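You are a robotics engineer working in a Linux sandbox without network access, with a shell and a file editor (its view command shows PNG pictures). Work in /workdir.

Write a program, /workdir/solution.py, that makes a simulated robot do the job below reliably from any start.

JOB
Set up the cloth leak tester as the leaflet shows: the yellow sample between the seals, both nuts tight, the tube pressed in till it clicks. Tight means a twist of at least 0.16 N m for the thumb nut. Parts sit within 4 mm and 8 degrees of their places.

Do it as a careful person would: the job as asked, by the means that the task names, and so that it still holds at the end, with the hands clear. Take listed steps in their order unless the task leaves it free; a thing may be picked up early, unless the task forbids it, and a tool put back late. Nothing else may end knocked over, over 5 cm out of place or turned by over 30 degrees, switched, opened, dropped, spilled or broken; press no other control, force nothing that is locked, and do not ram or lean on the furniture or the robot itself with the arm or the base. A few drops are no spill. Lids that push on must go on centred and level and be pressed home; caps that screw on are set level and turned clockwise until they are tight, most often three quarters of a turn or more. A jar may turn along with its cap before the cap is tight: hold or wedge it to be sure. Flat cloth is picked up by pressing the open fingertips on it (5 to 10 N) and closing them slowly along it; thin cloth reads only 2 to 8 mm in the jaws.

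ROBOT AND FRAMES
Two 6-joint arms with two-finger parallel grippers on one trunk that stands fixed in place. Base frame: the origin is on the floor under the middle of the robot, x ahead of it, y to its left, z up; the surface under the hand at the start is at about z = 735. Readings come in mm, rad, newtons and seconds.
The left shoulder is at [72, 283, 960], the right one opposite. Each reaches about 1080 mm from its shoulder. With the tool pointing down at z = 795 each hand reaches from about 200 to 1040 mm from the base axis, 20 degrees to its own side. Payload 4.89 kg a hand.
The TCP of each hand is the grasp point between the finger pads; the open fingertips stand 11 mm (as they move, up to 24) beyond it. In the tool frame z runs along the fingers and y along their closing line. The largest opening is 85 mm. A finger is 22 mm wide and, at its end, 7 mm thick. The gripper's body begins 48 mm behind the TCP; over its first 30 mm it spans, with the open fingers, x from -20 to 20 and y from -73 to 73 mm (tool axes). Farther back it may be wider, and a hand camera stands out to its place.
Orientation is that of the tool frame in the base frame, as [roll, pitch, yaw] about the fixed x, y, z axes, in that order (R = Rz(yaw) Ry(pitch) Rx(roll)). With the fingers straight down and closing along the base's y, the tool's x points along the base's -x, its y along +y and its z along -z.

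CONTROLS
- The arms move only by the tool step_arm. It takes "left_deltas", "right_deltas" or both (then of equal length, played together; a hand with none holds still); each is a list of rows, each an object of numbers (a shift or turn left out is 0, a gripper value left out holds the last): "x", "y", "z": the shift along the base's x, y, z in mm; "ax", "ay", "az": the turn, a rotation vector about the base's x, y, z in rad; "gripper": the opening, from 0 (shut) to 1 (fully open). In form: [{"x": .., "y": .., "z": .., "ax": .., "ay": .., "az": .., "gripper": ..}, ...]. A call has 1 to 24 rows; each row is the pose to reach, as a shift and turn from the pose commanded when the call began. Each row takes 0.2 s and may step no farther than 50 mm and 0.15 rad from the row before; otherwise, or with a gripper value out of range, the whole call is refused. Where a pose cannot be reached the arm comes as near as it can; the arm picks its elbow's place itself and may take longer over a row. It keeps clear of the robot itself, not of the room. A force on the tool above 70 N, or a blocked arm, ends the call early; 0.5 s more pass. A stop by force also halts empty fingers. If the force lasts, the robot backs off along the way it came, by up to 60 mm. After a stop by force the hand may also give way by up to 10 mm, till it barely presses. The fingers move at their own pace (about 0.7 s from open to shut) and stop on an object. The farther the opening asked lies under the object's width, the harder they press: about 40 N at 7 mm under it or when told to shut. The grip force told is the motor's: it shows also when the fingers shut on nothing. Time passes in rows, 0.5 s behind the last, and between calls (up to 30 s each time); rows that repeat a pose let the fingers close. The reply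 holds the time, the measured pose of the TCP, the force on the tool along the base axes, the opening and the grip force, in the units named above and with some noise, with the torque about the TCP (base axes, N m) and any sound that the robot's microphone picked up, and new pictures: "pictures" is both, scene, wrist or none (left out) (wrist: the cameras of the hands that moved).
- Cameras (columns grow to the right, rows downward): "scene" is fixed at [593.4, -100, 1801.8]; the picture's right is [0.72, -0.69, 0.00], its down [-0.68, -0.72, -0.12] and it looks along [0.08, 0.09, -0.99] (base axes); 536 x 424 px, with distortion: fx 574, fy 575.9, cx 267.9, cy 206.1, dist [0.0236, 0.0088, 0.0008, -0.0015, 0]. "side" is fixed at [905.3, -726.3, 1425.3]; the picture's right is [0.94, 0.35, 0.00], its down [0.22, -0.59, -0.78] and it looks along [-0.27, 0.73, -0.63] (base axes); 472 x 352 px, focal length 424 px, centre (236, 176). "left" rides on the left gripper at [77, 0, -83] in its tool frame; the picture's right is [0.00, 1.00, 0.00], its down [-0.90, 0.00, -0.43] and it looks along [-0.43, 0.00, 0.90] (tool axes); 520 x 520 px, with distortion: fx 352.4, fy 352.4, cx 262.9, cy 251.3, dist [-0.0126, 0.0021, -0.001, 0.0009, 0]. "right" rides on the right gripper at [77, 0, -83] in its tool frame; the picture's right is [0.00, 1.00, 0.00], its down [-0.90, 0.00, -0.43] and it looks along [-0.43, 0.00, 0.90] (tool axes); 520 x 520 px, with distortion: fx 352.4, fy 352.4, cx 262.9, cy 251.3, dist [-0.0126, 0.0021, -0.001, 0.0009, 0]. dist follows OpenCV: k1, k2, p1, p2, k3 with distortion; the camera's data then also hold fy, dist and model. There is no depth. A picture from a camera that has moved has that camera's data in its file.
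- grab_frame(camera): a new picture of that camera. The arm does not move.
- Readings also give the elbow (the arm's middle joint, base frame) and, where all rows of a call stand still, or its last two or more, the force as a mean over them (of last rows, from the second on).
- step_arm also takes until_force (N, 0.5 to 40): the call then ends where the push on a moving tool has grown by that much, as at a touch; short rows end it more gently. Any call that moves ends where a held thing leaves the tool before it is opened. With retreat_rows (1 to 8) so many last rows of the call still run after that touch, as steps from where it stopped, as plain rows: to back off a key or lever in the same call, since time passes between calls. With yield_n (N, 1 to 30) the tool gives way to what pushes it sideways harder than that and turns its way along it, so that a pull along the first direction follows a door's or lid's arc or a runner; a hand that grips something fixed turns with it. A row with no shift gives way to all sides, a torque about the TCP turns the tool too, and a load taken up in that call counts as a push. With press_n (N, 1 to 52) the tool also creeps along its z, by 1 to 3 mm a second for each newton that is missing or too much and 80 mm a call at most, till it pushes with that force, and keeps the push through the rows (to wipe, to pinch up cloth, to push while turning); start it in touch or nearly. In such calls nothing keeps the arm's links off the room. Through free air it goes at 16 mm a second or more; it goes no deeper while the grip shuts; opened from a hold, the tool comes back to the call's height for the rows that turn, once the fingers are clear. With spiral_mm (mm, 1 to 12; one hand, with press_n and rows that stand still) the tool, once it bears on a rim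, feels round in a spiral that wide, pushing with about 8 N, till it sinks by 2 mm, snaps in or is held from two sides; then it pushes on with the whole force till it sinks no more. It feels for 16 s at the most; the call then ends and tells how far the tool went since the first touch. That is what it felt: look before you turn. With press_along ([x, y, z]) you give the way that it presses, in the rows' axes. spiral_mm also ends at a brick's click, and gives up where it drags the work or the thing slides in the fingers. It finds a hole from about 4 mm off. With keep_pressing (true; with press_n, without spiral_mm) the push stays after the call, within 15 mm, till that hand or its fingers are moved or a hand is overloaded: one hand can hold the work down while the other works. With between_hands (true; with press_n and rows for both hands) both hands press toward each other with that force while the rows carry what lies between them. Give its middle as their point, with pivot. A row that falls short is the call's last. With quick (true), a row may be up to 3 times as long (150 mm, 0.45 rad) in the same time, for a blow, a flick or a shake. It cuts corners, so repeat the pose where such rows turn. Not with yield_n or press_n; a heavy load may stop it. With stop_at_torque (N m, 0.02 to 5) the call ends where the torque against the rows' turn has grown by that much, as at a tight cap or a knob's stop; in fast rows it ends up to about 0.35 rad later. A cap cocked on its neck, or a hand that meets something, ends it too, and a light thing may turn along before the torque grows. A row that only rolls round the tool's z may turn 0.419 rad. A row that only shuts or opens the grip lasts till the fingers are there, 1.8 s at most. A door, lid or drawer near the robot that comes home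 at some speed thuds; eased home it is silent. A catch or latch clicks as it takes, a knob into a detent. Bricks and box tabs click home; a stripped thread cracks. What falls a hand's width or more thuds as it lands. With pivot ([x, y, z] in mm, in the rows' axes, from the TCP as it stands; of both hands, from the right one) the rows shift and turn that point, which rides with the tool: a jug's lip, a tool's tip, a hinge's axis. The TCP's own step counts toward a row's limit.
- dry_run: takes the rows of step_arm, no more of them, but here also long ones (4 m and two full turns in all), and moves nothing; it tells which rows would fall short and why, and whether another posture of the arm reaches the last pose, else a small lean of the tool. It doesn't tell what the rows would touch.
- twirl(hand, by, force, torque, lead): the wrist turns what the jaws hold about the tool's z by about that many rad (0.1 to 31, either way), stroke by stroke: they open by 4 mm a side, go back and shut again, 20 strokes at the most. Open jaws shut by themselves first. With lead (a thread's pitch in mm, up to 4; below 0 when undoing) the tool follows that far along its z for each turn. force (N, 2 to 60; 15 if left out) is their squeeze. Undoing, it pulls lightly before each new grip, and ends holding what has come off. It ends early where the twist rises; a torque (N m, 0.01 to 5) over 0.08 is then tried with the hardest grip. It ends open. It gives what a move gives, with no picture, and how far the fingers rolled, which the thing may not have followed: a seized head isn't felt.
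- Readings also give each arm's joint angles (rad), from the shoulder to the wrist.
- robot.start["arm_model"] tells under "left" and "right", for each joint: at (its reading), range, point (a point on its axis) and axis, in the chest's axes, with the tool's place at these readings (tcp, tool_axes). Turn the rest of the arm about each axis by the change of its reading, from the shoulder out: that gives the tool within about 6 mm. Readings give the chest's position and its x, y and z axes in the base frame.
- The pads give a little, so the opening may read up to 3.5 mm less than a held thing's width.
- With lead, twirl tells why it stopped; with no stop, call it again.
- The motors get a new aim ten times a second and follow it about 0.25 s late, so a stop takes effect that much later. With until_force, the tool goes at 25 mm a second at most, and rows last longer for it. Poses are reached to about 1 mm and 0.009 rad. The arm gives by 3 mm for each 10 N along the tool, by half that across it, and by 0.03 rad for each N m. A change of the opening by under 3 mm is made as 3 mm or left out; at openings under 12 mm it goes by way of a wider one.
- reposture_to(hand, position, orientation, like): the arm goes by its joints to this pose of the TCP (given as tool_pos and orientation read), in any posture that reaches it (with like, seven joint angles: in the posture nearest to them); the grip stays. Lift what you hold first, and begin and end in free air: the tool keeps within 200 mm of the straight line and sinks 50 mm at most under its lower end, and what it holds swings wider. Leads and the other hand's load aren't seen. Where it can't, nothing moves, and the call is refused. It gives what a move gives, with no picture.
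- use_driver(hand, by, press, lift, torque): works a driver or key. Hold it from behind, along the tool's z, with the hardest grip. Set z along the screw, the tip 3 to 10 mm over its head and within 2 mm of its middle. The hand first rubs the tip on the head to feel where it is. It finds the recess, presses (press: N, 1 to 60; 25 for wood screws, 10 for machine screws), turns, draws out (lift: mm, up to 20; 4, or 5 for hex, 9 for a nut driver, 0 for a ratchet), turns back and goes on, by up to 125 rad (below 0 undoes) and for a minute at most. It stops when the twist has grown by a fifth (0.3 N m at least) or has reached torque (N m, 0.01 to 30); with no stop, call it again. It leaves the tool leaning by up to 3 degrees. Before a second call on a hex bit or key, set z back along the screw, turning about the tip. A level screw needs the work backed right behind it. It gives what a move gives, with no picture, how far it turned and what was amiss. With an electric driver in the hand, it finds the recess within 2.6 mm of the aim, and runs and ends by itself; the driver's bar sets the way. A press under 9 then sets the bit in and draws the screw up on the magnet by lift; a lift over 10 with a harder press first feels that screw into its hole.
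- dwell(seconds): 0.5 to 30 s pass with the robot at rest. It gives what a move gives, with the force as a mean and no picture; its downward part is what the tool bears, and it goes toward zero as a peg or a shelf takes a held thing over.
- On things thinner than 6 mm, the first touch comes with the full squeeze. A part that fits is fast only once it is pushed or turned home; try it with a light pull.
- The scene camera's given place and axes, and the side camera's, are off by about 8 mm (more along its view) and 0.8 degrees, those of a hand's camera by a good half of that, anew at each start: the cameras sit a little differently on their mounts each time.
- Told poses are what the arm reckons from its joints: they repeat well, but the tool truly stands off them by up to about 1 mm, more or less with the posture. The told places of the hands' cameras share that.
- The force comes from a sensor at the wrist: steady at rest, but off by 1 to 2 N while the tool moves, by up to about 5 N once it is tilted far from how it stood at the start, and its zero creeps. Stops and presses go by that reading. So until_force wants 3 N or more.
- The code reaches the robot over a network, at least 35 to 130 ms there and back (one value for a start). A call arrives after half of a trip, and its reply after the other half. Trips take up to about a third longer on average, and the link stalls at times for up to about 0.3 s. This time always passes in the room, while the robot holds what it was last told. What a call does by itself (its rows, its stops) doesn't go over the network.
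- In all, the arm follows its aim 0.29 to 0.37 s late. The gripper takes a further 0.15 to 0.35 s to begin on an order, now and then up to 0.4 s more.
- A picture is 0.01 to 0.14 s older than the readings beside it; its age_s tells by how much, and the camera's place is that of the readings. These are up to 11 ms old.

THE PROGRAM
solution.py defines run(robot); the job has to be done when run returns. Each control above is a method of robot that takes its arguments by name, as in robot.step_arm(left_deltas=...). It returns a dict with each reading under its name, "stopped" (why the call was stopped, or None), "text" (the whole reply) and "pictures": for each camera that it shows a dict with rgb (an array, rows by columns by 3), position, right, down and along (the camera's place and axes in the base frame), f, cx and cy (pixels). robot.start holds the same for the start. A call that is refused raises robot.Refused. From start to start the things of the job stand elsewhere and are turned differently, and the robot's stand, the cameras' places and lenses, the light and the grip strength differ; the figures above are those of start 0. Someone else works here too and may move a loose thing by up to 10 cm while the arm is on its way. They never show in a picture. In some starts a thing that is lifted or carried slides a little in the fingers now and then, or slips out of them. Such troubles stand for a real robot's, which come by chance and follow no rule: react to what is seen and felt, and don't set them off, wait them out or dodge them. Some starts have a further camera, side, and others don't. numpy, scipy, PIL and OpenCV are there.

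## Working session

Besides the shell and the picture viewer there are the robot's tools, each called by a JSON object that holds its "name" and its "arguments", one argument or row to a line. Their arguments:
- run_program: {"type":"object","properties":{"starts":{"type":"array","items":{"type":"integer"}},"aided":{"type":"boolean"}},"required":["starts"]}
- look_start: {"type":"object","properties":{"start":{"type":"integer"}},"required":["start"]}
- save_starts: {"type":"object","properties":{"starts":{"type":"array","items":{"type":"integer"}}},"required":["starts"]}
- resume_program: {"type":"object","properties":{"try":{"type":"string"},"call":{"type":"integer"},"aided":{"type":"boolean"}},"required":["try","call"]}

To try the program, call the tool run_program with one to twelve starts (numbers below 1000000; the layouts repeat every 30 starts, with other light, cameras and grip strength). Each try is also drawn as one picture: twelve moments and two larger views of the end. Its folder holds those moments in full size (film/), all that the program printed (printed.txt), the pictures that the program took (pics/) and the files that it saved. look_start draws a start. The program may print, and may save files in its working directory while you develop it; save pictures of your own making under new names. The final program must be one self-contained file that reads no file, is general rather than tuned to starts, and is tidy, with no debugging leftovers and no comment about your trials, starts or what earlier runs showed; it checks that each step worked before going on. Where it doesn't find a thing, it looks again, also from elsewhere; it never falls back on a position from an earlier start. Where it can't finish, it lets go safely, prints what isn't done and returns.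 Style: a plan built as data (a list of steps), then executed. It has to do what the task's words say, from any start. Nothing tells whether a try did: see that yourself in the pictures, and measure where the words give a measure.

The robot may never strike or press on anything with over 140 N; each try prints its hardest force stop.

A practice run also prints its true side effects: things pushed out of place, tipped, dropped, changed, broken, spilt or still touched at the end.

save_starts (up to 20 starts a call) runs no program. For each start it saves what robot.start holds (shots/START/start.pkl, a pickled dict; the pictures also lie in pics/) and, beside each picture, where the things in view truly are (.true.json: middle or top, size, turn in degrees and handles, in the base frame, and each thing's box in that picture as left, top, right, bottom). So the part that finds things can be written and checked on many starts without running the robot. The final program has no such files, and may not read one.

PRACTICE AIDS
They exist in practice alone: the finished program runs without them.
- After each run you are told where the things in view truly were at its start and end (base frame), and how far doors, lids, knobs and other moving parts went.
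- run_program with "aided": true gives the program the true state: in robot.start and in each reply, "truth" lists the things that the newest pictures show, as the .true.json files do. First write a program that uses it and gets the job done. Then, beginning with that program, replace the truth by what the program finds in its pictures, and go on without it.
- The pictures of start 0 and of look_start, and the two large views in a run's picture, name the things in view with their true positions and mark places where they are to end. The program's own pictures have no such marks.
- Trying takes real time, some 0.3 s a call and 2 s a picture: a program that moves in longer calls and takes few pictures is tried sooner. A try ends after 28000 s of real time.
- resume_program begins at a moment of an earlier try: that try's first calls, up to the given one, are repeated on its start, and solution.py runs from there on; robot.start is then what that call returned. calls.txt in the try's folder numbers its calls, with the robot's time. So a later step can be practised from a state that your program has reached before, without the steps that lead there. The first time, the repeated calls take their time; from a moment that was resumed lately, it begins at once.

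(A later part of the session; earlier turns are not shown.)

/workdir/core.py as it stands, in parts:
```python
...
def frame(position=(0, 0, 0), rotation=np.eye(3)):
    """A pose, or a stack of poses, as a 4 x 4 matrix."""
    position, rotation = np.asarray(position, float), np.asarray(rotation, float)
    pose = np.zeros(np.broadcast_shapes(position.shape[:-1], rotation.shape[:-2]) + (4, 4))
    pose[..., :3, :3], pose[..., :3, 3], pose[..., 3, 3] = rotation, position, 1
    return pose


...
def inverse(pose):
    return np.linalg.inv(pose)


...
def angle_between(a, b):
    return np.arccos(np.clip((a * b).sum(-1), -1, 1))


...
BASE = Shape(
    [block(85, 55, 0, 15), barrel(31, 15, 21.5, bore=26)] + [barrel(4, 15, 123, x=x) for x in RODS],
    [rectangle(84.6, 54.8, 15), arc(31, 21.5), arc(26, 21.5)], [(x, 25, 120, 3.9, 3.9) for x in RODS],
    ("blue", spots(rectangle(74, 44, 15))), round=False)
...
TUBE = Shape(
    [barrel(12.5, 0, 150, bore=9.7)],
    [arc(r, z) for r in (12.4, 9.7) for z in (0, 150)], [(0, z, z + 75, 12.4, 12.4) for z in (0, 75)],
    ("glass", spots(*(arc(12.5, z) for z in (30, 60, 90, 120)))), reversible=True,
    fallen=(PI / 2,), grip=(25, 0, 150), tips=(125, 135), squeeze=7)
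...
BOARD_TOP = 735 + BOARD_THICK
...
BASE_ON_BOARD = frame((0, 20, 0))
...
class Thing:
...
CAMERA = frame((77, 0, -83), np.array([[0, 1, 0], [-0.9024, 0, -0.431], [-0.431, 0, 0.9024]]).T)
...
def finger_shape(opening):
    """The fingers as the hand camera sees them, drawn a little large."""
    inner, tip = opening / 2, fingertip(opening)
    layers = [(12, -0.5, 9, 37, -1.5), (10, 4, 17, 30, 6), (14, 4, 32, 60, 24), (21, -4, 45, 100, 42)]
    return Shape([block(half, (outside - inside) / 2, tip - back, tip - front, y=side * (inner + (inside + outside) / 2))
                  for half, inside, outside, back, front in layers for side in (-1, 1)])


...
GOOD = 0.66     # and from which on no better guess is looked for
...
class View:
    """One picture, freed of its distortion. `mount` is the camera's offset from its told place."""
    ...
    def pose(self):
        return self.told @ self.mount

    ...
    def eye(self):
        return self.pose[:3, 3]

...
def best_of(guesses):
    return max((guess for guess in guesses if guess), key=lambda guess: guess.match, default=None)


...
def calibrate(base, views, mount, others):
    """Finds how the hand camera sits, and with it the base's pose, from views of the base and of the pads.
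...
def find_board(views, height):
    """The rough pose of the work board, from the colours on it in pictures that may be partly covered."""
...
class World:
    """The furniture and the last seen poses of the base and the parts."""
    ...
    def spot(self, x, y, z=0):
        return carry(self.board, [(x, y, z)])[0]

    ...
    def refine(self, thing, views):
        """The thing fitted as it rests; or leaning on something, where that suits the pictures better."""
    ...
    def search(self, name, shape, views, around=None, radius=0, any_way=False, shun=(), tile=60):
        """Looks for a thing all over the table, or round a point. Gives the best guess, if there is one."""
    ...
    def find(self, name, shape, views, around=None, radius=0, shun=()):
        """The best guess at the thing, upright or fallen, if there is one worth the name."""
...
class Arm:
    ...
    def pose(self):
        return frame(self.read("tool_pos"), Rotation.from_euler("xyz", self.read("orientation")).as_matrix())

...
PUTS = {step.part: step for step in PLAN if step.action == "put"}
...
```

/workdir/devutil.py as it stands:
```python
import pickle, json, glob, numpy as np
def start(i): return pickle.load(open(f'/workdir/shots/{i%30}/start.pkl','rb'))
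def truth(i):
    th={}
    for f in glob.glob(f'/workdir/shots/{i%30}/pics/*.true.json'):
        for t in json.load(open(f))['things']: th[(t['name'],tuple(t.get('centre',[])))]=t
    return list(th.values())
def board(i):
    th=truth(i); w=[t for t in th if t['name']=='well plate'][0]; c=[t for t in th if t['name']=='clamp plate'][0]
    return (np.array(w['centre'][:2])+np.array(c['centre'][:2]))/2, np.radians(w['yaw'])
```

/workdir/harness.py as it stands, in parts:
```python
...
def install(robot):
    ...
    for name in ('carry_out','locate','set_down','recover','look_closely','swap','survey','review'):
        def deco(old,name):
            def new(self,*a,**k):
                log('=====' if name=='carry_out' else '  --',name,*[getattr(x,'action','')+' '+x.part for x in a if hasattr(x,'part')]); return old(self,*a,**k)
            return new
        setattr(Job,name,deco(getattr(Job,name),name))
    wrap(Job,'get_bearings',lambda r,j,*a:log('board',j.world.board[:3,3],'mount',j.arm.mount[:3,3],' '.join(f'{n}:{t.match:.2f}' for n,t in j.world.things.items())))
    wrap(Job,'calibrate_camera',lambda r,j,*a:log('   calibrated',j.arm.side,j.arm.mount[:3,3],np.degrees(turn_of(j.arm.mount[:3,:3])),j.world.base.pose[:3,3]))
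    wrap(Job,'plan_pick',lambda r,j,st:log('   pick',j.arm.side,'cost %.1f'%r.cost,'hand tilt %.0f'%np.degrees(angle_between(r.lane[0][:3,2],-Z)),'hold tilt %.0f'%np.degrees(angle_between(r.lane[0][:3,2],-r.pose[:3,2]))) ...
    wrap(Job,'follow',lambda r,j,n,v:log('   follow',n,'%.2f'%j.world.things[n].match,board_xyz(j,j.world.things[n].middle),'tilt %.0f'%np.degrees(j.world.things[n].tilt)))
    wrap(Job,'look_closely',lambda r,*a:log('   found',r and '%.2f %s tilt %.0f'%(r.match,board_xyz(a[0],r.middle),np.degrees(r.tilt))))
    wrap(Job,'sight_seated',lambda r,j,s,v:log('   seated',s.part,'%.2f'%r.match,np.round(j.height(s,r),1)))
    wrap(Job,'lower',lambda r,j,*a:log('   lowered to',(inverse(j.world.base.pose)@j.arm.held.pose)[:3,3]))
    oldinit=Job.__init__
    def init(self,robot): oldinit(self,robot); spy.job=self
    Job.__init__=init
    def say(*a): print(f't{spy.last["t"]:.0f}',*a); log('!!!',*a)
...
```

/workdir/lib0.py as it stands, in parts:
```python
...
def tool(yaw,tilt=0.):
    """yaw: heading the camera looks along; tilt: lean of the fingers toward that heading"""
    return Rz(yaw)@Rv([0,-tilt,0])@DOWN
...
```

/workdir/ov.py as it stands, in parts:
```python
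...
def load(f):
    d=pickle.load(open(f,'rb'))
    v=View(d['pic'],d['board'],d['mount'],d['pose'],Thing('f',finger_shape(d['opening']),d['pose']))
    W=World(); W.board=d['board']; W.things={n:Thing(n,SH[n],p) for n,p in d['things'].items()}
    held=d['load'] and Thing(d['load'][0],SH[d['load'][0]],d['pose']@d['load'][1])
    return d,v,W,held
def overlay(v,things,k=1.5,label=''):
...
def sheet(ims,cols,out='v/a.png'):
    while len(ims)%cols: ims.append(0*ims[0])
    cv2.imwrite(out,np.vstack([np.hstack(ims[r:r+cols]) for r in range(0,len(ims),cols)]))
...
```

{"name": "run_program", "arguments": {
  "starts": [100,104,107,110]
}}

```text
start 100: the program ran to its end; ended at 3583 s after 929 calls; force stops 0; side effects: tester tube on the floor; picture: runs/018_start100/film.png
truly, at the start (base frame, mm): drip cup middle [499.0, 146.0, 769.0], turned -92.0 degrees; leg sleeve middle [707.0, -206.0, 773.0], turned 82.0 degrees; leg sleeve middle [651.0, -87.0, 773.0], turned 63.0 degrees; well plate middle [612.0, 18.0, 769.0], turned -45.0 degrees; seal ring middle [735.0, 42.0, 757.0], turned -45.0 degrees; seal ring middle [675.0, 103.0, 757.0], turned -45.0 degrees; cloth sample hoop middle [615.0, 163.0, 758.0], turned -45.0 degrees; clamp plate middle [937.0, -308.0, 766.0], turned -45.0 degrees; funnel middle [1047.0, -298.0, 776.0], turned -165.0 degrees; thumb nut middle [817.0, -343.0, 753.0], turned -45.0 degrees; thumb nut middle [855.0, -381.0, 753.0], turned -145.0 degrees; sight tube middle [972.0, -187.0, 821.0], turned -45.0 degrees; grey work board middle [774.0, -145.0, 753.0], turned -45.0 degrees; tester base middle [788.0, -131.0, 807.0], turned -45.0 degrees; tester leaflet middle [980.0, 47.0, 868.0], turned -44.0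 degrees
truly, at the end (base frame, mm): drip cup middle [789.0, -130.0, 785.0], turned -77.0 degrees; leg sleeve middle [747.0, -89.0, 789.0], turned 112.0 degrees; leg sleeve middle [829.0, -172.0, 789.0], turned 35.0 degrees; well plate middle [789.0, -131.0, 832.0], turned -45.0 degrees; seal ring middle [790.0, -131.0, 843.0], turned -76.0 degrees; seal ring middle [789.0, -132.0, 828.0], turned -73.0 degrees; cloth sample hoop middle [789.0, -131.0, 835.0], turned -120.0 degrees; clamp plate middle [789.0, -131.0, 858.0], turned -45.0 degrees; funnel middle [1047.0, -298.0, 776.0], turned -165.0 degrees; thumb nut middle [747.0, -90.0, 862.0], turned -177.0 degrees; thumb nut middle [829.0, -172.0, 862.0], turned 103.0 degrees; sight tube middle [2789.0, -1692.0, 12.0], turned 165.0 degrees
truly, parts that move: door turns from 0 (shut) to 100 (open) degrees: 0 at the start, 0 to 0 on the way, 0 at the end
the tube is not between the fingers; trying again
the tube does not sit where it should; trying again
the tube is not where it was; trying again
the tube is not where it was; trying again
the tube is not where it was; trying again
the tube is nowhere to be seen; trying again
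the tube is nowhere to be seen; trying again
the tube is nowhere to be seen; trying again
the tube is nowhere to be seen; trying again
the tube is nowhere to be seen; leaving it at that
Not done: put the tube, press the tube, put the funnel

start 104: the program ran to its end; ended at 1099 s after 286 calls; force stops 0; side effects: none; picture: runs/018_start104/film.png
truly, at the start (base frame, mm): drip cup middle [527.0, 326.0, 769.0], turned -69.0 degrees; leg sleeve middle [448.0, 73.0, 773.0], turned 48.0 degrees; leg sleeve middle [626.0, -134.0, 773.0], turned -31.0 degrees; well plate middle [576.0, 124.0, 769.0], turned -45.0 degrees; seal ring middle [700.0, 148.0, 757.0], turned -45.0 degrees; seal ring middle [640.0, 209.0, 757.0], turned -45.0 degrees; cloth sample hoop middle [580.0, 269.0, 758.0], turned -45.0 degrees; clamp plate middle [902.0, -202.0, 766.0], turned -45.0 degrees; funnel middle [974.0, -134.0, 776.0], turned 51.0 degrees; thumb nut middle [781.0, -237.0, 753.0], turned -45.0 degrees; thumb nut middle [831.0, -286.0, 753.0], turned -45.0 degrees; sight tube middle [937.0, -81.0, 821.0], turned -45.0 degrees; tester base middle [753.0, -25.0, 807.0], turned -45.0 degrees; grey work board middle [739.0, -39.0, 753.0], turned -45.0 degrees
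truly, at the end (base frame, mm): drip cup middle [753.0, -26.0, 785.0], turned -69.0 degrees; leg sleeve middle [794.0, -66.0, 789.0], turned 4.0 degrees; leg sleeve middle [712.0, 16.0, 789.0], turned 15.0 degrees; well plate middle [753.0, -25.0, 832.0], turned -45.0 degrees; seal ring middle [754.0, -26.0, 828.0], turned -75.0 degrees; seal ring middle [754.0, -26.0, 843.0], turned -75.0 degrees; cloth sample hoop middle [754.0, -26.0, 835.0], turned -120.0 degrees; clamp plate middle [754.0, -25.0, 858.0], turned -45.0 degrees; funnel middle [754.0, -24.0, 1013.0], turned 87.0 degrees; thumb nut middle [712.0, 16.0, 862.0], turned 154.0 degrees; thumb nut middle [794.0, -66.0, 862.0], turned 153.0 degrees; sight tube middle [754.0, -25.0, 930.0], turned -13.0 degrees
truly, parts that move: door lever turns from 0 (shut) to 40 (open) degrees: -0 at the start, -0 to -0 on the way, -0 at the end; door turns from 0 (shut) to 100 (open) degrees: 0 at the start, 0 to 0 on the way, 0 at the end

start 107: the program ran to its end; ended at 1032 s after 276 calls; force stops 0; side effects: none; picture: runs/018_start107/film.png
truly, at the start (base frame, mm): drip cup middle [339.0, -277.0, 769.0], turned -33.0 degrees; leg sleeve middle [284.0, -521.0, 773.0], turned 7.0 degrees; leg sleeve middle [558.0, -161.0, 773.0], turned 0.0 degrees; well plate middle [445.0, -320.0, 769.0], turned -90.0 degrees; seal ring middle [550.0, -390.0, 757.0], turned -90.0 degrees; seal ring middle [550.0, -305.0, 757.0], turned -90.0 degrees; cloth sample hoop middle [550.0, -220.0, 758.0], turned -90.0 degrees; clamp plate middle [445.0, -780.0, 766.0], turned -90.0 degrees; funnel middle [555.0, -867.0, 776.0], turned 22.0 degrees; thumb nut middle [335.0, -720.0, 753.0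], turned -90.0 degrees; thumb nut middle [349.0, -771.0, 753.0], turned 163.0 degrees; sight tube middle [555.0, -720.0, 821.0], turned -90.0 degrees
truly, at the end (base frame, mm): drip cup middle [465.0, -550.0, 785.0], turned -63.0 degrees; leg sleeve middle [465.0, -492.0, 789.0], turned 7.0 degrees; leg sleeve middle [465.0, -608.0, 789.0], turned -52.0 degrees; well plate middle [465.0, -550.0, 832.0], turned -90.0 degrees; seal ring middle [464.0, -550.0, 828.0], turned -119.0 degrees; seal ring middle [464.0, -550.0, 843.0], turned -121.0 degrees; cloth sample hoop middle [464.0, -550.0, 835.0], turned -165.0 degrees; clamp plate middle [465.0, -550.0, 858.0], turned -90.0 degrees; funnel middle [466.0, -551.0, 1013.0], turned 67.0 degrees; thumb nut middle [465.0, -492.0, 862.0], turned 136.0 degrees; thumb nut middle [465.0, -608.0, 862.0], turned 18.0 degrees; sight tube middle [465.0, -550.0, 930.0], turned -90.0 degrees

start 110: the program ran to its end; ended at 999 s after 262 calls; force stops 0; side effects: none; picture: runs/018_start110/film.png
truly, at the start (base frame, mm): drip cup middle [456.0, 80.0, 769.0], turned 8.0 degrees; leg sleeve middle [520.0, -81.0, 773.0], turned -100.0 degrees; leg sleeve middle [554.0, -42.0, 773.0], turned -24.0 degrees; well plate middle [612.0, 18.0, 769.0], turned -45.0 degrees; seal ring middle [735.0, 42.0, 757.0], turned -45.0 degrees; seal ring middle [675.0, 103.0, 757.0], turned -45.0 degrees; cloth sample hoop middle [615.0, 163.0, 758.0], turned -45.0 degrees; clamp plate middle [937.0, -308.0, 766.0], turned -45.0 degrees; funnel middle [781.0, -300.0, 776.0], turned 171.0 degrees; thumb nut middle [837.0, -349.0, 753.0], turned 43.0 degrees; thumb nut middle [866.0, -392.0, 753.0],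 turned -45.0 degrees; sight tube middle [972.0, -187.0, 821.0], turned -45.0 degrees; grey work board middle [774.0, -145.0, 753.0], turned -45.0 degrees; tester base middle [788.0, -131.0, 807.0], turned -45.0 degrees
truly, at the end (base frame, mm): drip cup middle [788.0, -131.0, 785.0], turned -23.0 degrees; leg sleeve middle [829.0, -172.0, 789.0], turned -130.0 degrees; leg sleeve middle [747.0, -90.0, 789.0], turned -8.0 degrees; well plate middle [788.0, -131.0, 832.0], turned -46.0 degrees; seal ring middle [789.0, -132.0, 828.0], turned -75.0 degrees; seal ring middle [789.0, -132.0, 843.0], turned -75.0 degrees; cloth sample hoop middle [788.0, -132.0, 835.0], turned -120.0 degrees; clamp plate middle [789.0, -131.0, 858.0], turned -45.0 degrees; funnel middle [789.0, -132.0, 1013.0], turned -144.0 degrees; thumb nut middle [747.0, -90.0, 862.0], turned -89.0 degrees; thumb nut middle [829.0, -172.0, 862.0], turned -160.0 degrees; sight tube middle [789.0, -131.0, 930.0], turned -15.0 degrees
truly, parts that move: door lever turns from 0 (shut) to 40 (open) degrees: -0 at the start, -0 to -0 on the way, -0 at the end; door turns from 0 (shut) to 100 (open) degrees: 0 at the start, 0 to 0 on the way, 0 at the end
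```

```bash
cd /workdir && ls runs/018_start100 | head -20; ls runs/018_start100/pics | wc -l; cat runs/018_start100/printed.txt; grep -n "" runs/018_start100/calls.txt | sed -n 225,300p | cut -c1-220
```

```text
calls.txt
film
film.png
pics
printed.txt
solution.py
750
the tube is not between the fingers; trying again
the tube does not sit where it should; trying again
the tube is not where it was; trying again
the tube is not where it was; trying again
the tube is not where it was; trying again
the tube is nowhere to be seen; trying again
the tube is nowhere to be seen; trying again
the tube is nowhere to be seen; trying again
the tube is nowhere to be seen; trying again
the tube is nowhere to be seen; leaving it at that
Not done: put the tube, press the tube, put the funnel
225:225 786.5 s step_arm
226:226 849.8 s twirl
227:227 850.7 s step_arm
228:228 851.7 s step_arm
229:229 888.1 s twirl
230:230 889.0 s step_arm
231:231 891.4 s step_arm
232:232 892.3 s step_arm
233:233 894.6 s step_arm
234:234 895.5 s step_arm
235:235 897.7 s step_arm
236:236 910.8 s twirl
237:237 911.7 s step_arm
238:238 913.9 s step_arm
239:239 914.8 s step_arm
240:240 919.9 s step_arm
241:241 920.8 s step_arm
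242:242 926.2 s step_arm
243:243 929.3 s step_arm
244:244 930.1 s step_arm
245:245 934.2 s step_arm
246:246 937.3 s step_arm
247:247 938.2 s step_arm
248:248 946.1 s step_arm
249:249 947.0 s step_arm
250:250 948.8 s step_arm
251:251 952.5 s step_arm
252:252 954.0 s step_arm
253:253 954.9 s step_arm
254:254 957.0 s step_arm
255:255 957.9 s step_arm
256:256 963.3 s step_arm
257:257 964.2 s step_arm
258:258 966.6 s step_arm
259:259 968.1 s step_arm
260:260 969.0 s step_arm
261:261 972.4 s step_arm
262:262 975.7 s step_arm
263:263 976.6 s step_arm
264:264 979.3 s step_arm
265:265 981.6 s step_arm
266:266 982.5 s step_arm
267:267 999.9 s step_arm
268:268 1001.6 s step_arm
269:269 1002.5 s step_arm
270:270 1019.9 s step_arm
271:271 1021.4 s step_arm
272:272 1022.3 s step_arm
273:273 1039.7 s step_arm
274:274 1041.3 s step_arm
275:275 1042.2 s step_arm
276:276 1044.3 s step_arm
277:277 1045.9 s step_arm
278:278 1046.8 s step_arm
279:279 1049.5 s step_arm
280:280 1052.2 s step_arm
281:281 1053.1 s step_arm
282:282 1070.6 s step_arm
283:283 1071.9 s step_arm
284:284 1072.8 s step_arm
285:285 1090.3 s step_arm
286:286 1091.9 s step_arm
287:287 1092.8 s step_arm
288:288 1095.0 s step_arm
289:289 1096.6 s step_arm
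290:290 1097.5 s step_arm
291:291 1100.2 s step_arm
292:292 1102.4 s step_arm
293:293 1103.3 s step_arm
294:294 1120.8 s step_arm
295:295 1122.2 s step_arm
296:296 1123.1 s step_arm
297:297 1140.5 s step_arm
298:298 1142.0 s step_arm
299:299 1142.9 s step_arm
300:300 1160.4 s step_arm
```

View /workdir/runs/018_start100/film.png

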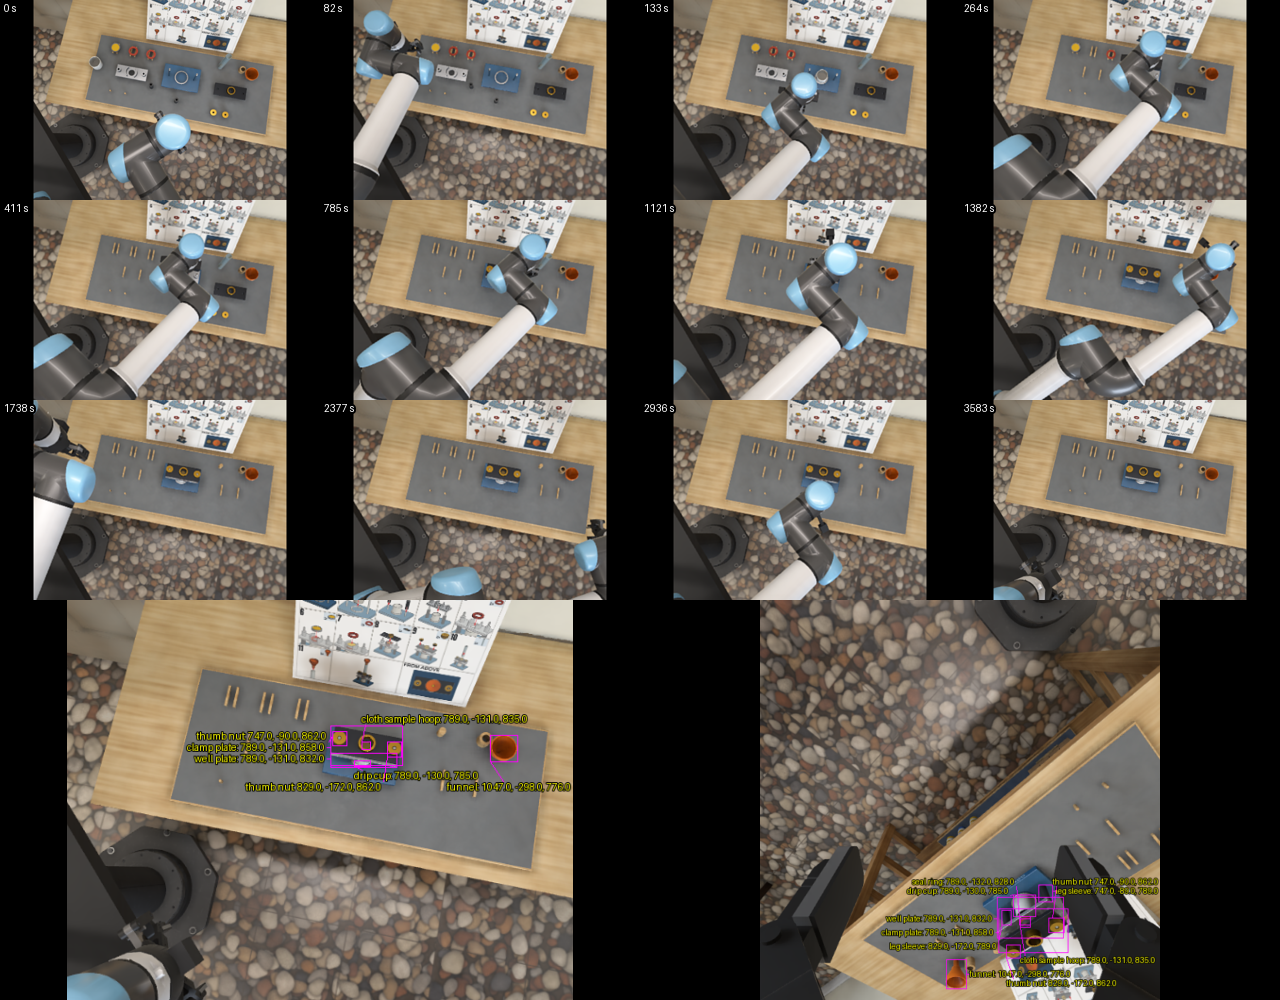

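```bash
cd /workdir && ls runs/018_start100/pics | grep png | sed -n 50,90p | tr '\n' ' '; cat mont.py; cat ov.py; cat lg.sh; cat edit.py; cat build.py
```

```text
174_right.png 179_right.png 182_right.png 184_right.png 187_right.png 190_right.png 196_right.png 198_right.png 200_right.png 203_right.png 207_right.png 213_right.png 216_right.png 218_right.png 221_right.png 224_right.png 230_right.png 232_right.png 236_right.png 240_right.png 244_right.png 246_right.png 248_right.png 250_right.png 253_right.png 256_right.png 261_right.png 264_right.png 268_right.png 272_right.png 275_right.png 277_right.png 280_right.png 283_right.png 285_right.png 287_right.png 290_right.png 293_right.png 296_right.png 300_right.png 302_right.png import sys, numpy as np, cv2
# usage: mont.py out cols scale files...
out,cols,scale=sys.argv[1],int(sys.argv[2]),float(sys.argv[3]); fs=sys.argv[4:]
ims=[]
for f in fs:
    if f.endswith('.pkl'):
        import pickle; d=pickle.load(open(f,'rb')); im=(d['pic'] if 'pic' in d else d)['rgb'][:,:,::-1].copy()
    else: im=cv2.imread(f)
    im=cv2.resize(im,None,fx=scale,fy=scale,interpolation=cv2.INTER_CUBIC if scale>1 else cv2.INTER_AREA)
    cv2.putText(im,f.split('/')[-1][:-4],(3,14),0,.5,(0,255,0),1); ims.append(im)
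h=max(i.shape[0] for i in ims); w=max(i.shape[1] for i in ims)
ims=[np.pad(i,((0,h-i.shape[0]),(0,w-i.shape[1]),(0,0))) for i in ims]
while len(ims)%cols: ims.append(np.zeros_like(ims[0]))
cv2.imwrite(out,np.vstack([np.hstack(ims[r:r+cols]) for r in range(0,len(ims),cols)]))
"""overlay of the known things on saved looks: ov.py scale cols files (crop with env CROP=x0,y0,x1,y1)"""
import sys,os,pickle
from core import *
SH={s.part:s.shape for s in PLAN}; SH['base']=BASE
def load(f):
    d=pickle.load(open(f,'rb'))
    v=View(d['pic'],d['board'],d['mount'],d['pose'],Thing('f',finger_shape(d['opening']),d['pose']))
    W=World(); W.board=d['board']; W.things={n:Thing(n,SH[n],p) for n,p in d['things'].items()}
    held=d['load'] and Thing(d['load'][0],SH[d['load'][0]],d['pose']@d['load'][1])
    return d,v,W,held
def overlay(v,things,k=1.5,label=''):
    im=cv2.resize(np.clip(v.image[:,:,::-1],0,255).astype(np.uint8),None,fx=k,fy=k,interpolation=cv2.INTER_CUBIC)
    for t in things:
        P,q,_=v.outline(t)
        for p in q[v.shows(P,[o for o in things if o is not t])]: cv2.circle(im,tuple(np.round((p+.5)*k-.5).astype(int)),0,(0,255,0),-1)
    if os.environ.get('CROP'):
        x0,y0,x1,y1=(int(int(a)*k) for a in os.environ['CROP'].split(',')); im=im[y0:y1,x0:x1].copy()
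    cv2.putText(im,label,(3,14),0,.5,(0,255,255),1)
    return im
def sheet(ims,cols,out='v/a.png'):
    while len(ims)%cols: ims.append(0*ims[0])
    cv2.imwrite(out,np.vstack([np.hstack(ims[r:r+cols]) for r in range(0,len(ims),cols)]))
if __name__=='__main__':
    ims=[]
    for f in sys.argv[3:]:
        d,v,W,held=load(f)
        if held: W.things[held.name]=held
        ims.append(overlay(v,list(W.things.values()),float(sys.argv[1]),f[-8:-4]))
    sheet(ims,int(sys.argv[2]))
#!/bin/bash
# lg.sh run from-pattern to-pattern
sed -n "/$2/,/$3/p" runs/$1/log.txt | grep -E '=====|spiral|STOP|!!!|seated [a-z]|lowered|follow|heard|twirl|  -- (sw|set|rev|sur)|found|DROP|pick |fit.pick' | grep -v "===== carry" | sed -E 's/ w[0-9]+ / /; s/\{[^}]*\}//; s/ d \[[^]]*\]//; s/F \[[^]]*\]//; s/; trying again//; s/ +/ /g' | cut -c1-${4:-120}
def sub(path,a,b):
    path='/workdir/src/'+path
    s=open(path).read(); assert s.count(a)==1,(path,a,s.count(a)); open(path,'w').write(s.replace(a,b))
def between(path,a,b,new):
    """replace from the start of a up to the start of b"""
    path='/workdir/src/'+path
    s=open(path).read(); assert s.count(a)==1,(path,a,s.count(a)); i=s.index(a); j=s.index(b,i+1) if b else len(s)
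    open(path,'w').write(s[:i]+new+s[j:])
import glob,sys
src=''.join(open(f).read() for f in sorted(glob.glob('/workdir/src/[0-9]*.py')))
open('/workdir/core.py','w').write(src.rstrip('\n')+'\n')
```

```bash
cd /workdir && P=runs/018_start100/pics; python3 mont.py v/a.png 4 0.8 $P/240_right.png $P/244_right.png $P/246_right.png $P/248_right.png $P/250_right.png $P/253_right.png $P/256_right.png $P/261_right.png $P/264_right.png $P/268_right.png $P/272_right.png $P/275_right.png; cat $P/244_right.json | head -c 900
```

```text
{"position": [696.7, -147.7, 965.2], "right": [-0.7518, 0.6594, -0.0065], "down": [0.592, 0.6793, 0.4338], "along": [0.2905, 0.3223, -0.901], "f": 352.4, "cx": 262.9, "cy": 251.3, "fy": 352.4, "dist": [-0.0126, 0.0021, -0.001, 0.0009, 0], "model": "radial", "age_s": 0.032}
```

View /workdir/v/a.png

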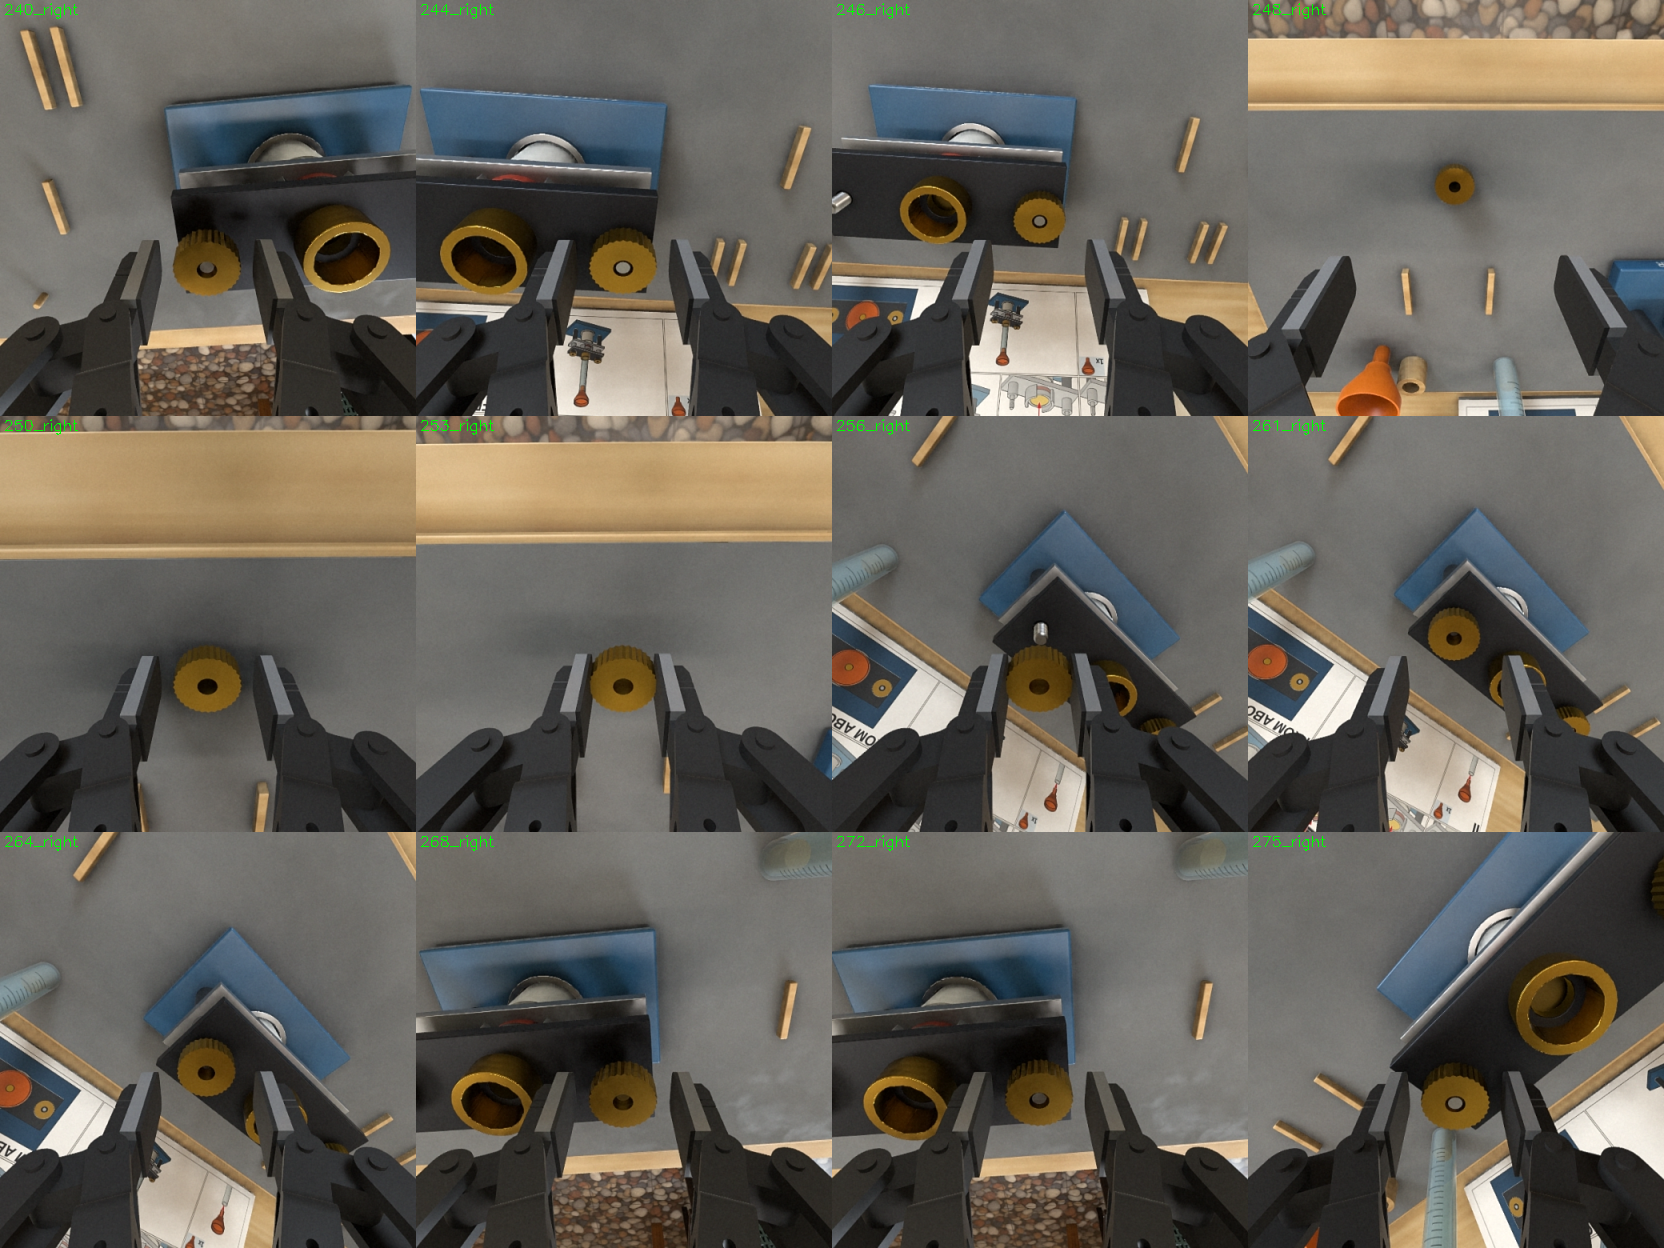

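```bash
cd /workdir && P=runs/018_start100/pics; F=$(ls $P/*.png | awk -F'[/_]' '{n=$(NF-1)+0; if(n>=283 && n<=340) print}' | head -20); python3 mont.py v/a.png 5 0.66 $F; echo $F
```

```text
runs/018_start100/pics/283_right.png runs/018_start100/pics/285_right.png runs/018_start100/pics/287_right.png runs/018_start100/pics/290_right.png runs/018_start100/pics/293_right.png runs/018_start100/pics/296_right.png runs/018_start100/pics/300_right.png runs/018_start100/pics/302_right.png runs/018_start100/pics/304_right.png runs/018_start100/pics/307_right.png runs/018_start100/pics/310_right.png runs/018_start100/pics/313_right.png runs/018_start100/pics/317_right.png runs/018_start100/pics/320_right.png runs/018_start100/pics/323_right.png runs/018_start100/pics/326_right.png runs/018_start100/pics/329_right.png runs/018_start100/pics/333_right.png runs/018_start100/pics/336_right.png runs/018_start100/pics/339_right.png
```

View /workdir/v/a.png

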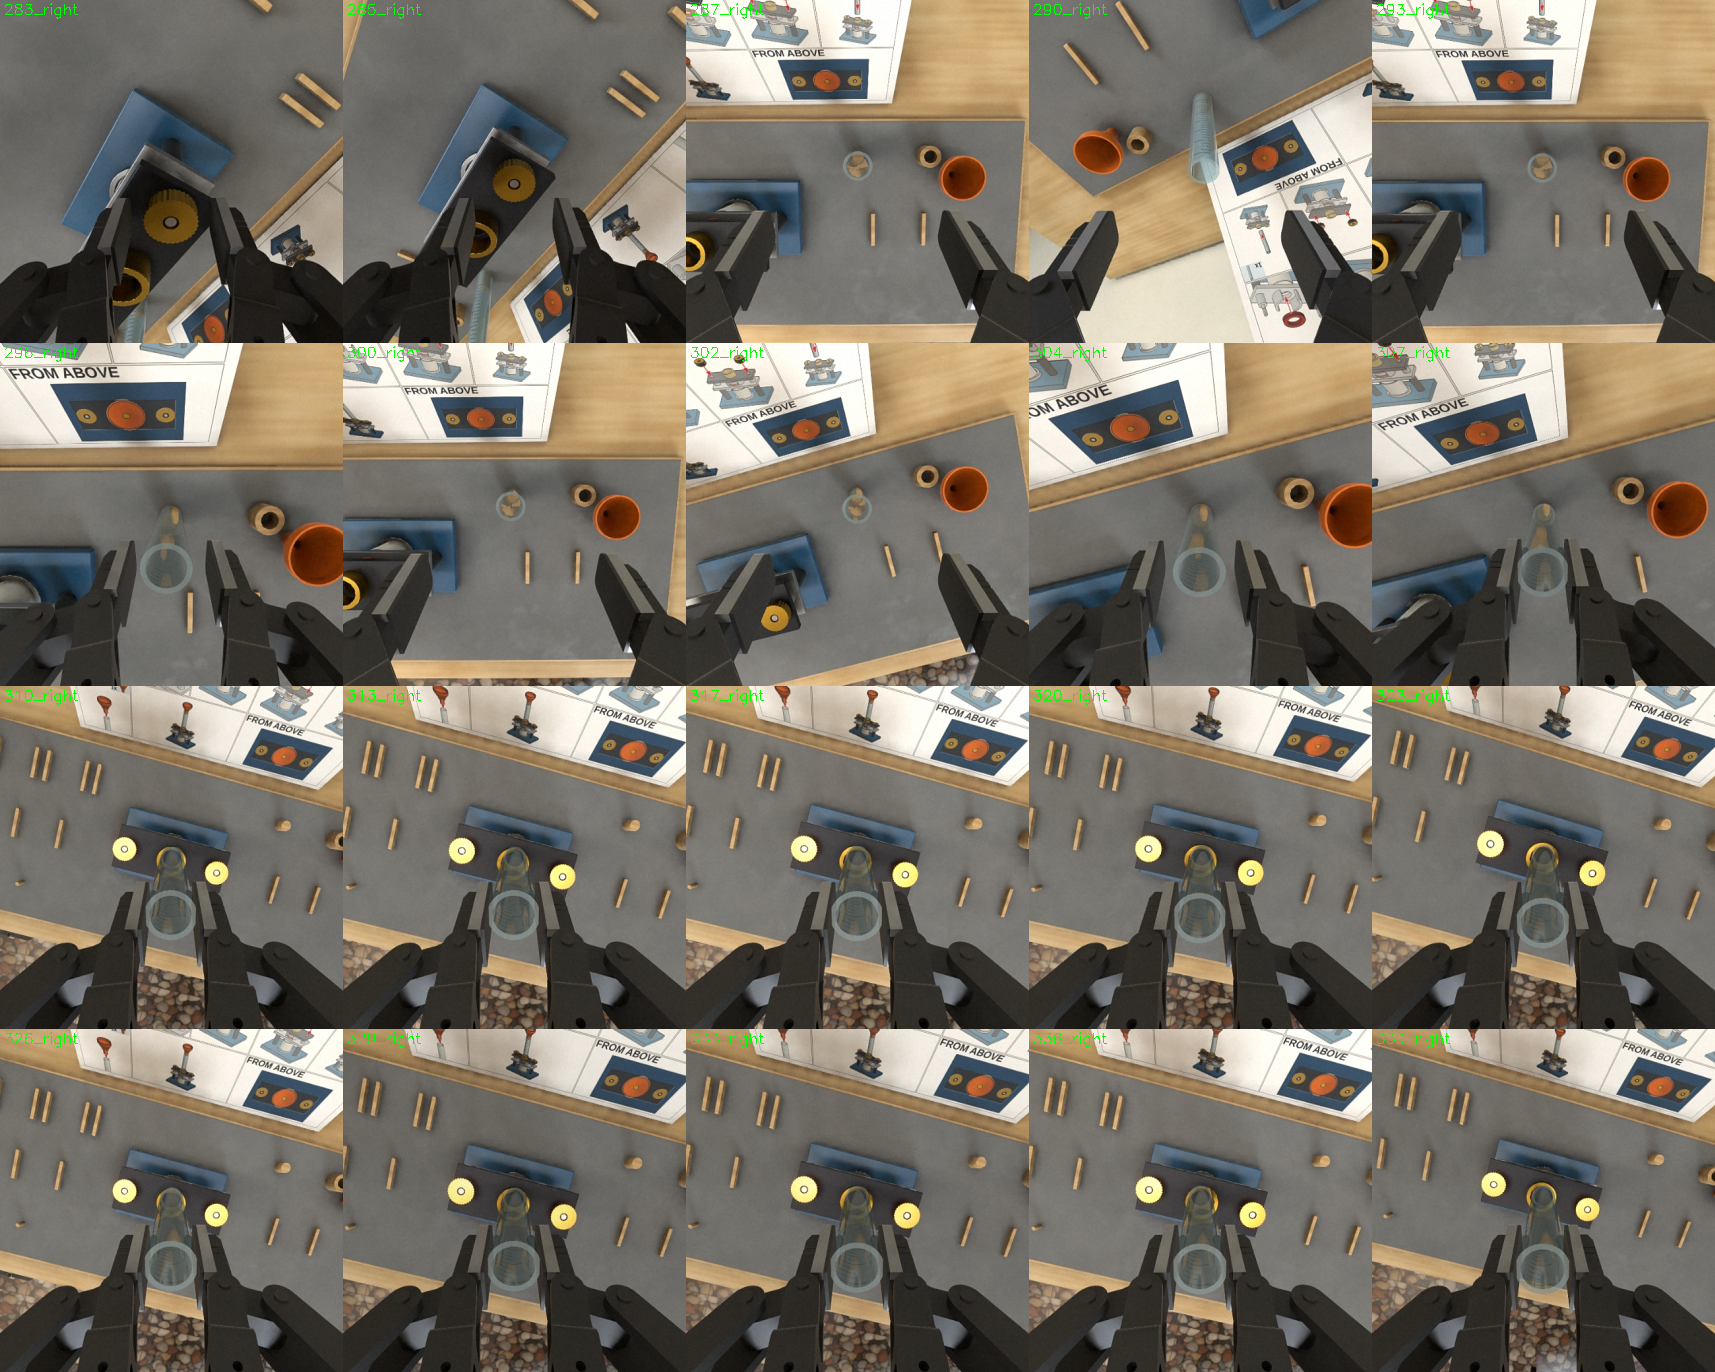

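```bash
cd /workdir && cat > pics_util.py <<'EOF'
"""views from the pictures of a run without harness"""
import json,glob,os
from core import *
import devutil
np.set_printoptions(suppress=True,linewidth=200,precision=2)
def pic(run,n,side='right'):
    p=f'/workdir/runs/{run}/pics/{n:03d}_{side}'
    d=json.load(open(p+'.json')); d['rgb']=cv2.imread(p+'.png')[:,:,::-1].copy(); return d
def view(run,n,board,mount,opening=85,side='right'):
    d=pic(run,n,side); told=View(d).told; tool=told@inverse(CAMERA)
    v=View(d,board,mount,tool,Thing('f',finger_shape(opening),tool)); v.tool=tool; return v
def numbers(run,side='right'):
    return sorted(int(os.path.basename(f).split('_')[0]) for f in glob.glob(f'/workdir/runs/{run}/pics/*_{side}.png'))
def bearings(run):
    W=World(); W.board[:]=find_board([View(pic(run,0,'scene'))],BOARD_TOP); mount=np.eye(4)
    ns=[n for n in numbers(run) if n>0][:9]
    vs=[view(run,n,W.board,mount) for n in ns]
    base=W.search('base',BASE,vs[:4],W.spot(0,20),60); W.things['base']=base
    W.things['base']=calibrate(base,vs,mount,[]); W.board[:]=W.base.pose@inverse(BASE_ON_BOARD)
    return W,mount,vs
def build(W,upto):
    for s in PUTS.values():
        if s.part==upto: break
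        W.things[s.part]=Thing(s.part,s.shape,W.things[s.host].pose@frame(s.seat))
EOF
cat > t18.py <<'EOF'
from pics_util import *
import ov,pickle
run='018_start100'
W,mount,vs=bearings(run); pickle.dump((W,mount),open('v/w100.pkl','wb'))
print(W.base.pose[:3,3],mount[:3,3])
t=W.find('tube',TUBE,vs[:4]); print('survey',t.match,t.middle,np.degrees(t.tilt))
build(W,'tube'); W.things['tube']=t
ims=[]
for n in (287,290,293,300,302):
    v=view(run,n,W.board,mount)
    r=W.refine(t,[v]); print(n,'%.2f'%r.match,r.middle,np.degrees(r.tilt),'hand tilt',np.degrees(angle_between(v.tool[:3,2],-Z)))
    if r.match<GOOD:
        f=W.find('tube',TUBE,[v],t.middle,120)
        if f: print('    find','%.2f'%f.match,f.middle,np.degrees(f.tilt))
        r=best_of([r,f])
    t=r; ims.append(ov.overlay(v,[t],1.0,str(n)))
ov.sheet(ims,3)
EOF
OMP_NUM_THREADS=1 python3 t18.py
```

```text
[ 789.14 -130.94  745.13] [ 0.46 -1.51  0.29]
survey 0.6205990914529349 [ 973.04 -187.4   820.41] 0.2778513968216432
287 0.53 [ 972.68 -190.47  820.37] 0.04166823732041083 hand tilt 20.208296503437257
    find 0.55 [ 972.63 -190.62  820.08] 0.2823048028969712
290 0.84 [ 973.57 -187.35  819.97] 0.06770076723005031 hand tilt 9.962569139518774
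293 0.57 [ 971.8  -191.75  820.56] 1.8013541171111187 hand tilt 20.022737848317085
    find 0.58 [ 971.79 -191.7   820.59] 1.7809347657955479
300 0.70 [ 970.72 -189.37  820.4 ] 2.334812232687022 hand tilt 18.449620181306948
302 0.69 [ 969.85 -189.44  820.23] 3.043708355704481 hand tilt 17.68225056300773
```

View /workdir/v/a.png

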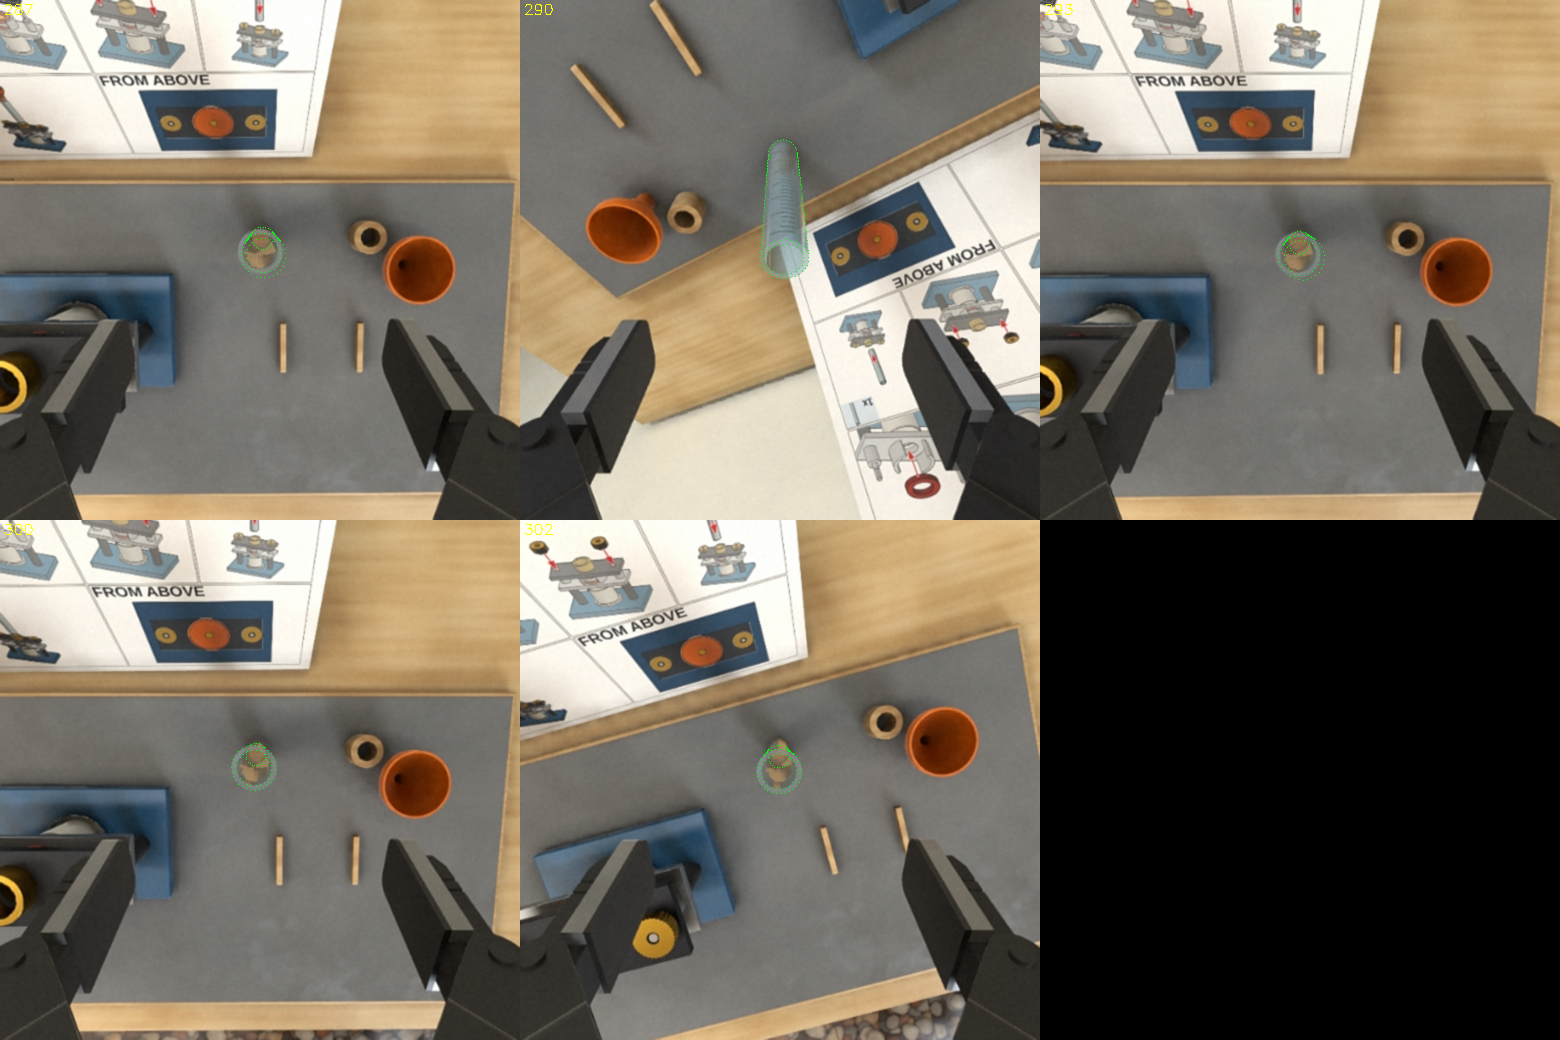

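```bash
cd /workdir && P=runs/018_start100/pics; F=$(ls $P/*.png | awk -F'[/_]' '{n=$(NF-1)+0; if(n>=341 && n<=385) print}' | head -15); python3 mont.py v/a.png 5 0.66 $F; sed -n 296,345p runs/018_start100/calls.txt | awk '{printf "%s:%s ",$1,$2}'
```

```text
296:1123.1 297:1140.5 298:1142.0 299:1142.9 300:1160.4 301:1161.8 302:1162.6 303:1164.5 304:1166.6 305:1167.5 306:1171.0 307:1174.3 308:1175.2 309:1179.7 310:1180.6 311:1184.8 312:1188.7 313:1189.6 314:1191.2 315:1195.1 316:1199.3 317:1200.2 318:1204.8 319:1205.7 320:1209.9 321:1213.8 322:1214.7 323:1223.7 324:1224.5 325:1227.1 326:1228.0 327:1230.6 328:1231.5 329:1234.2 330:1235.1 331:1245.9 332:1246.8 333:1251.4 334:1255.9 335:1256.8 336:1262.2 337:1263.0 338:1276.4 339:1279.9 340:1280.8 341:1285.4 342:1289.9 343:1290.8 344:1296.2 345:1297.0 
```

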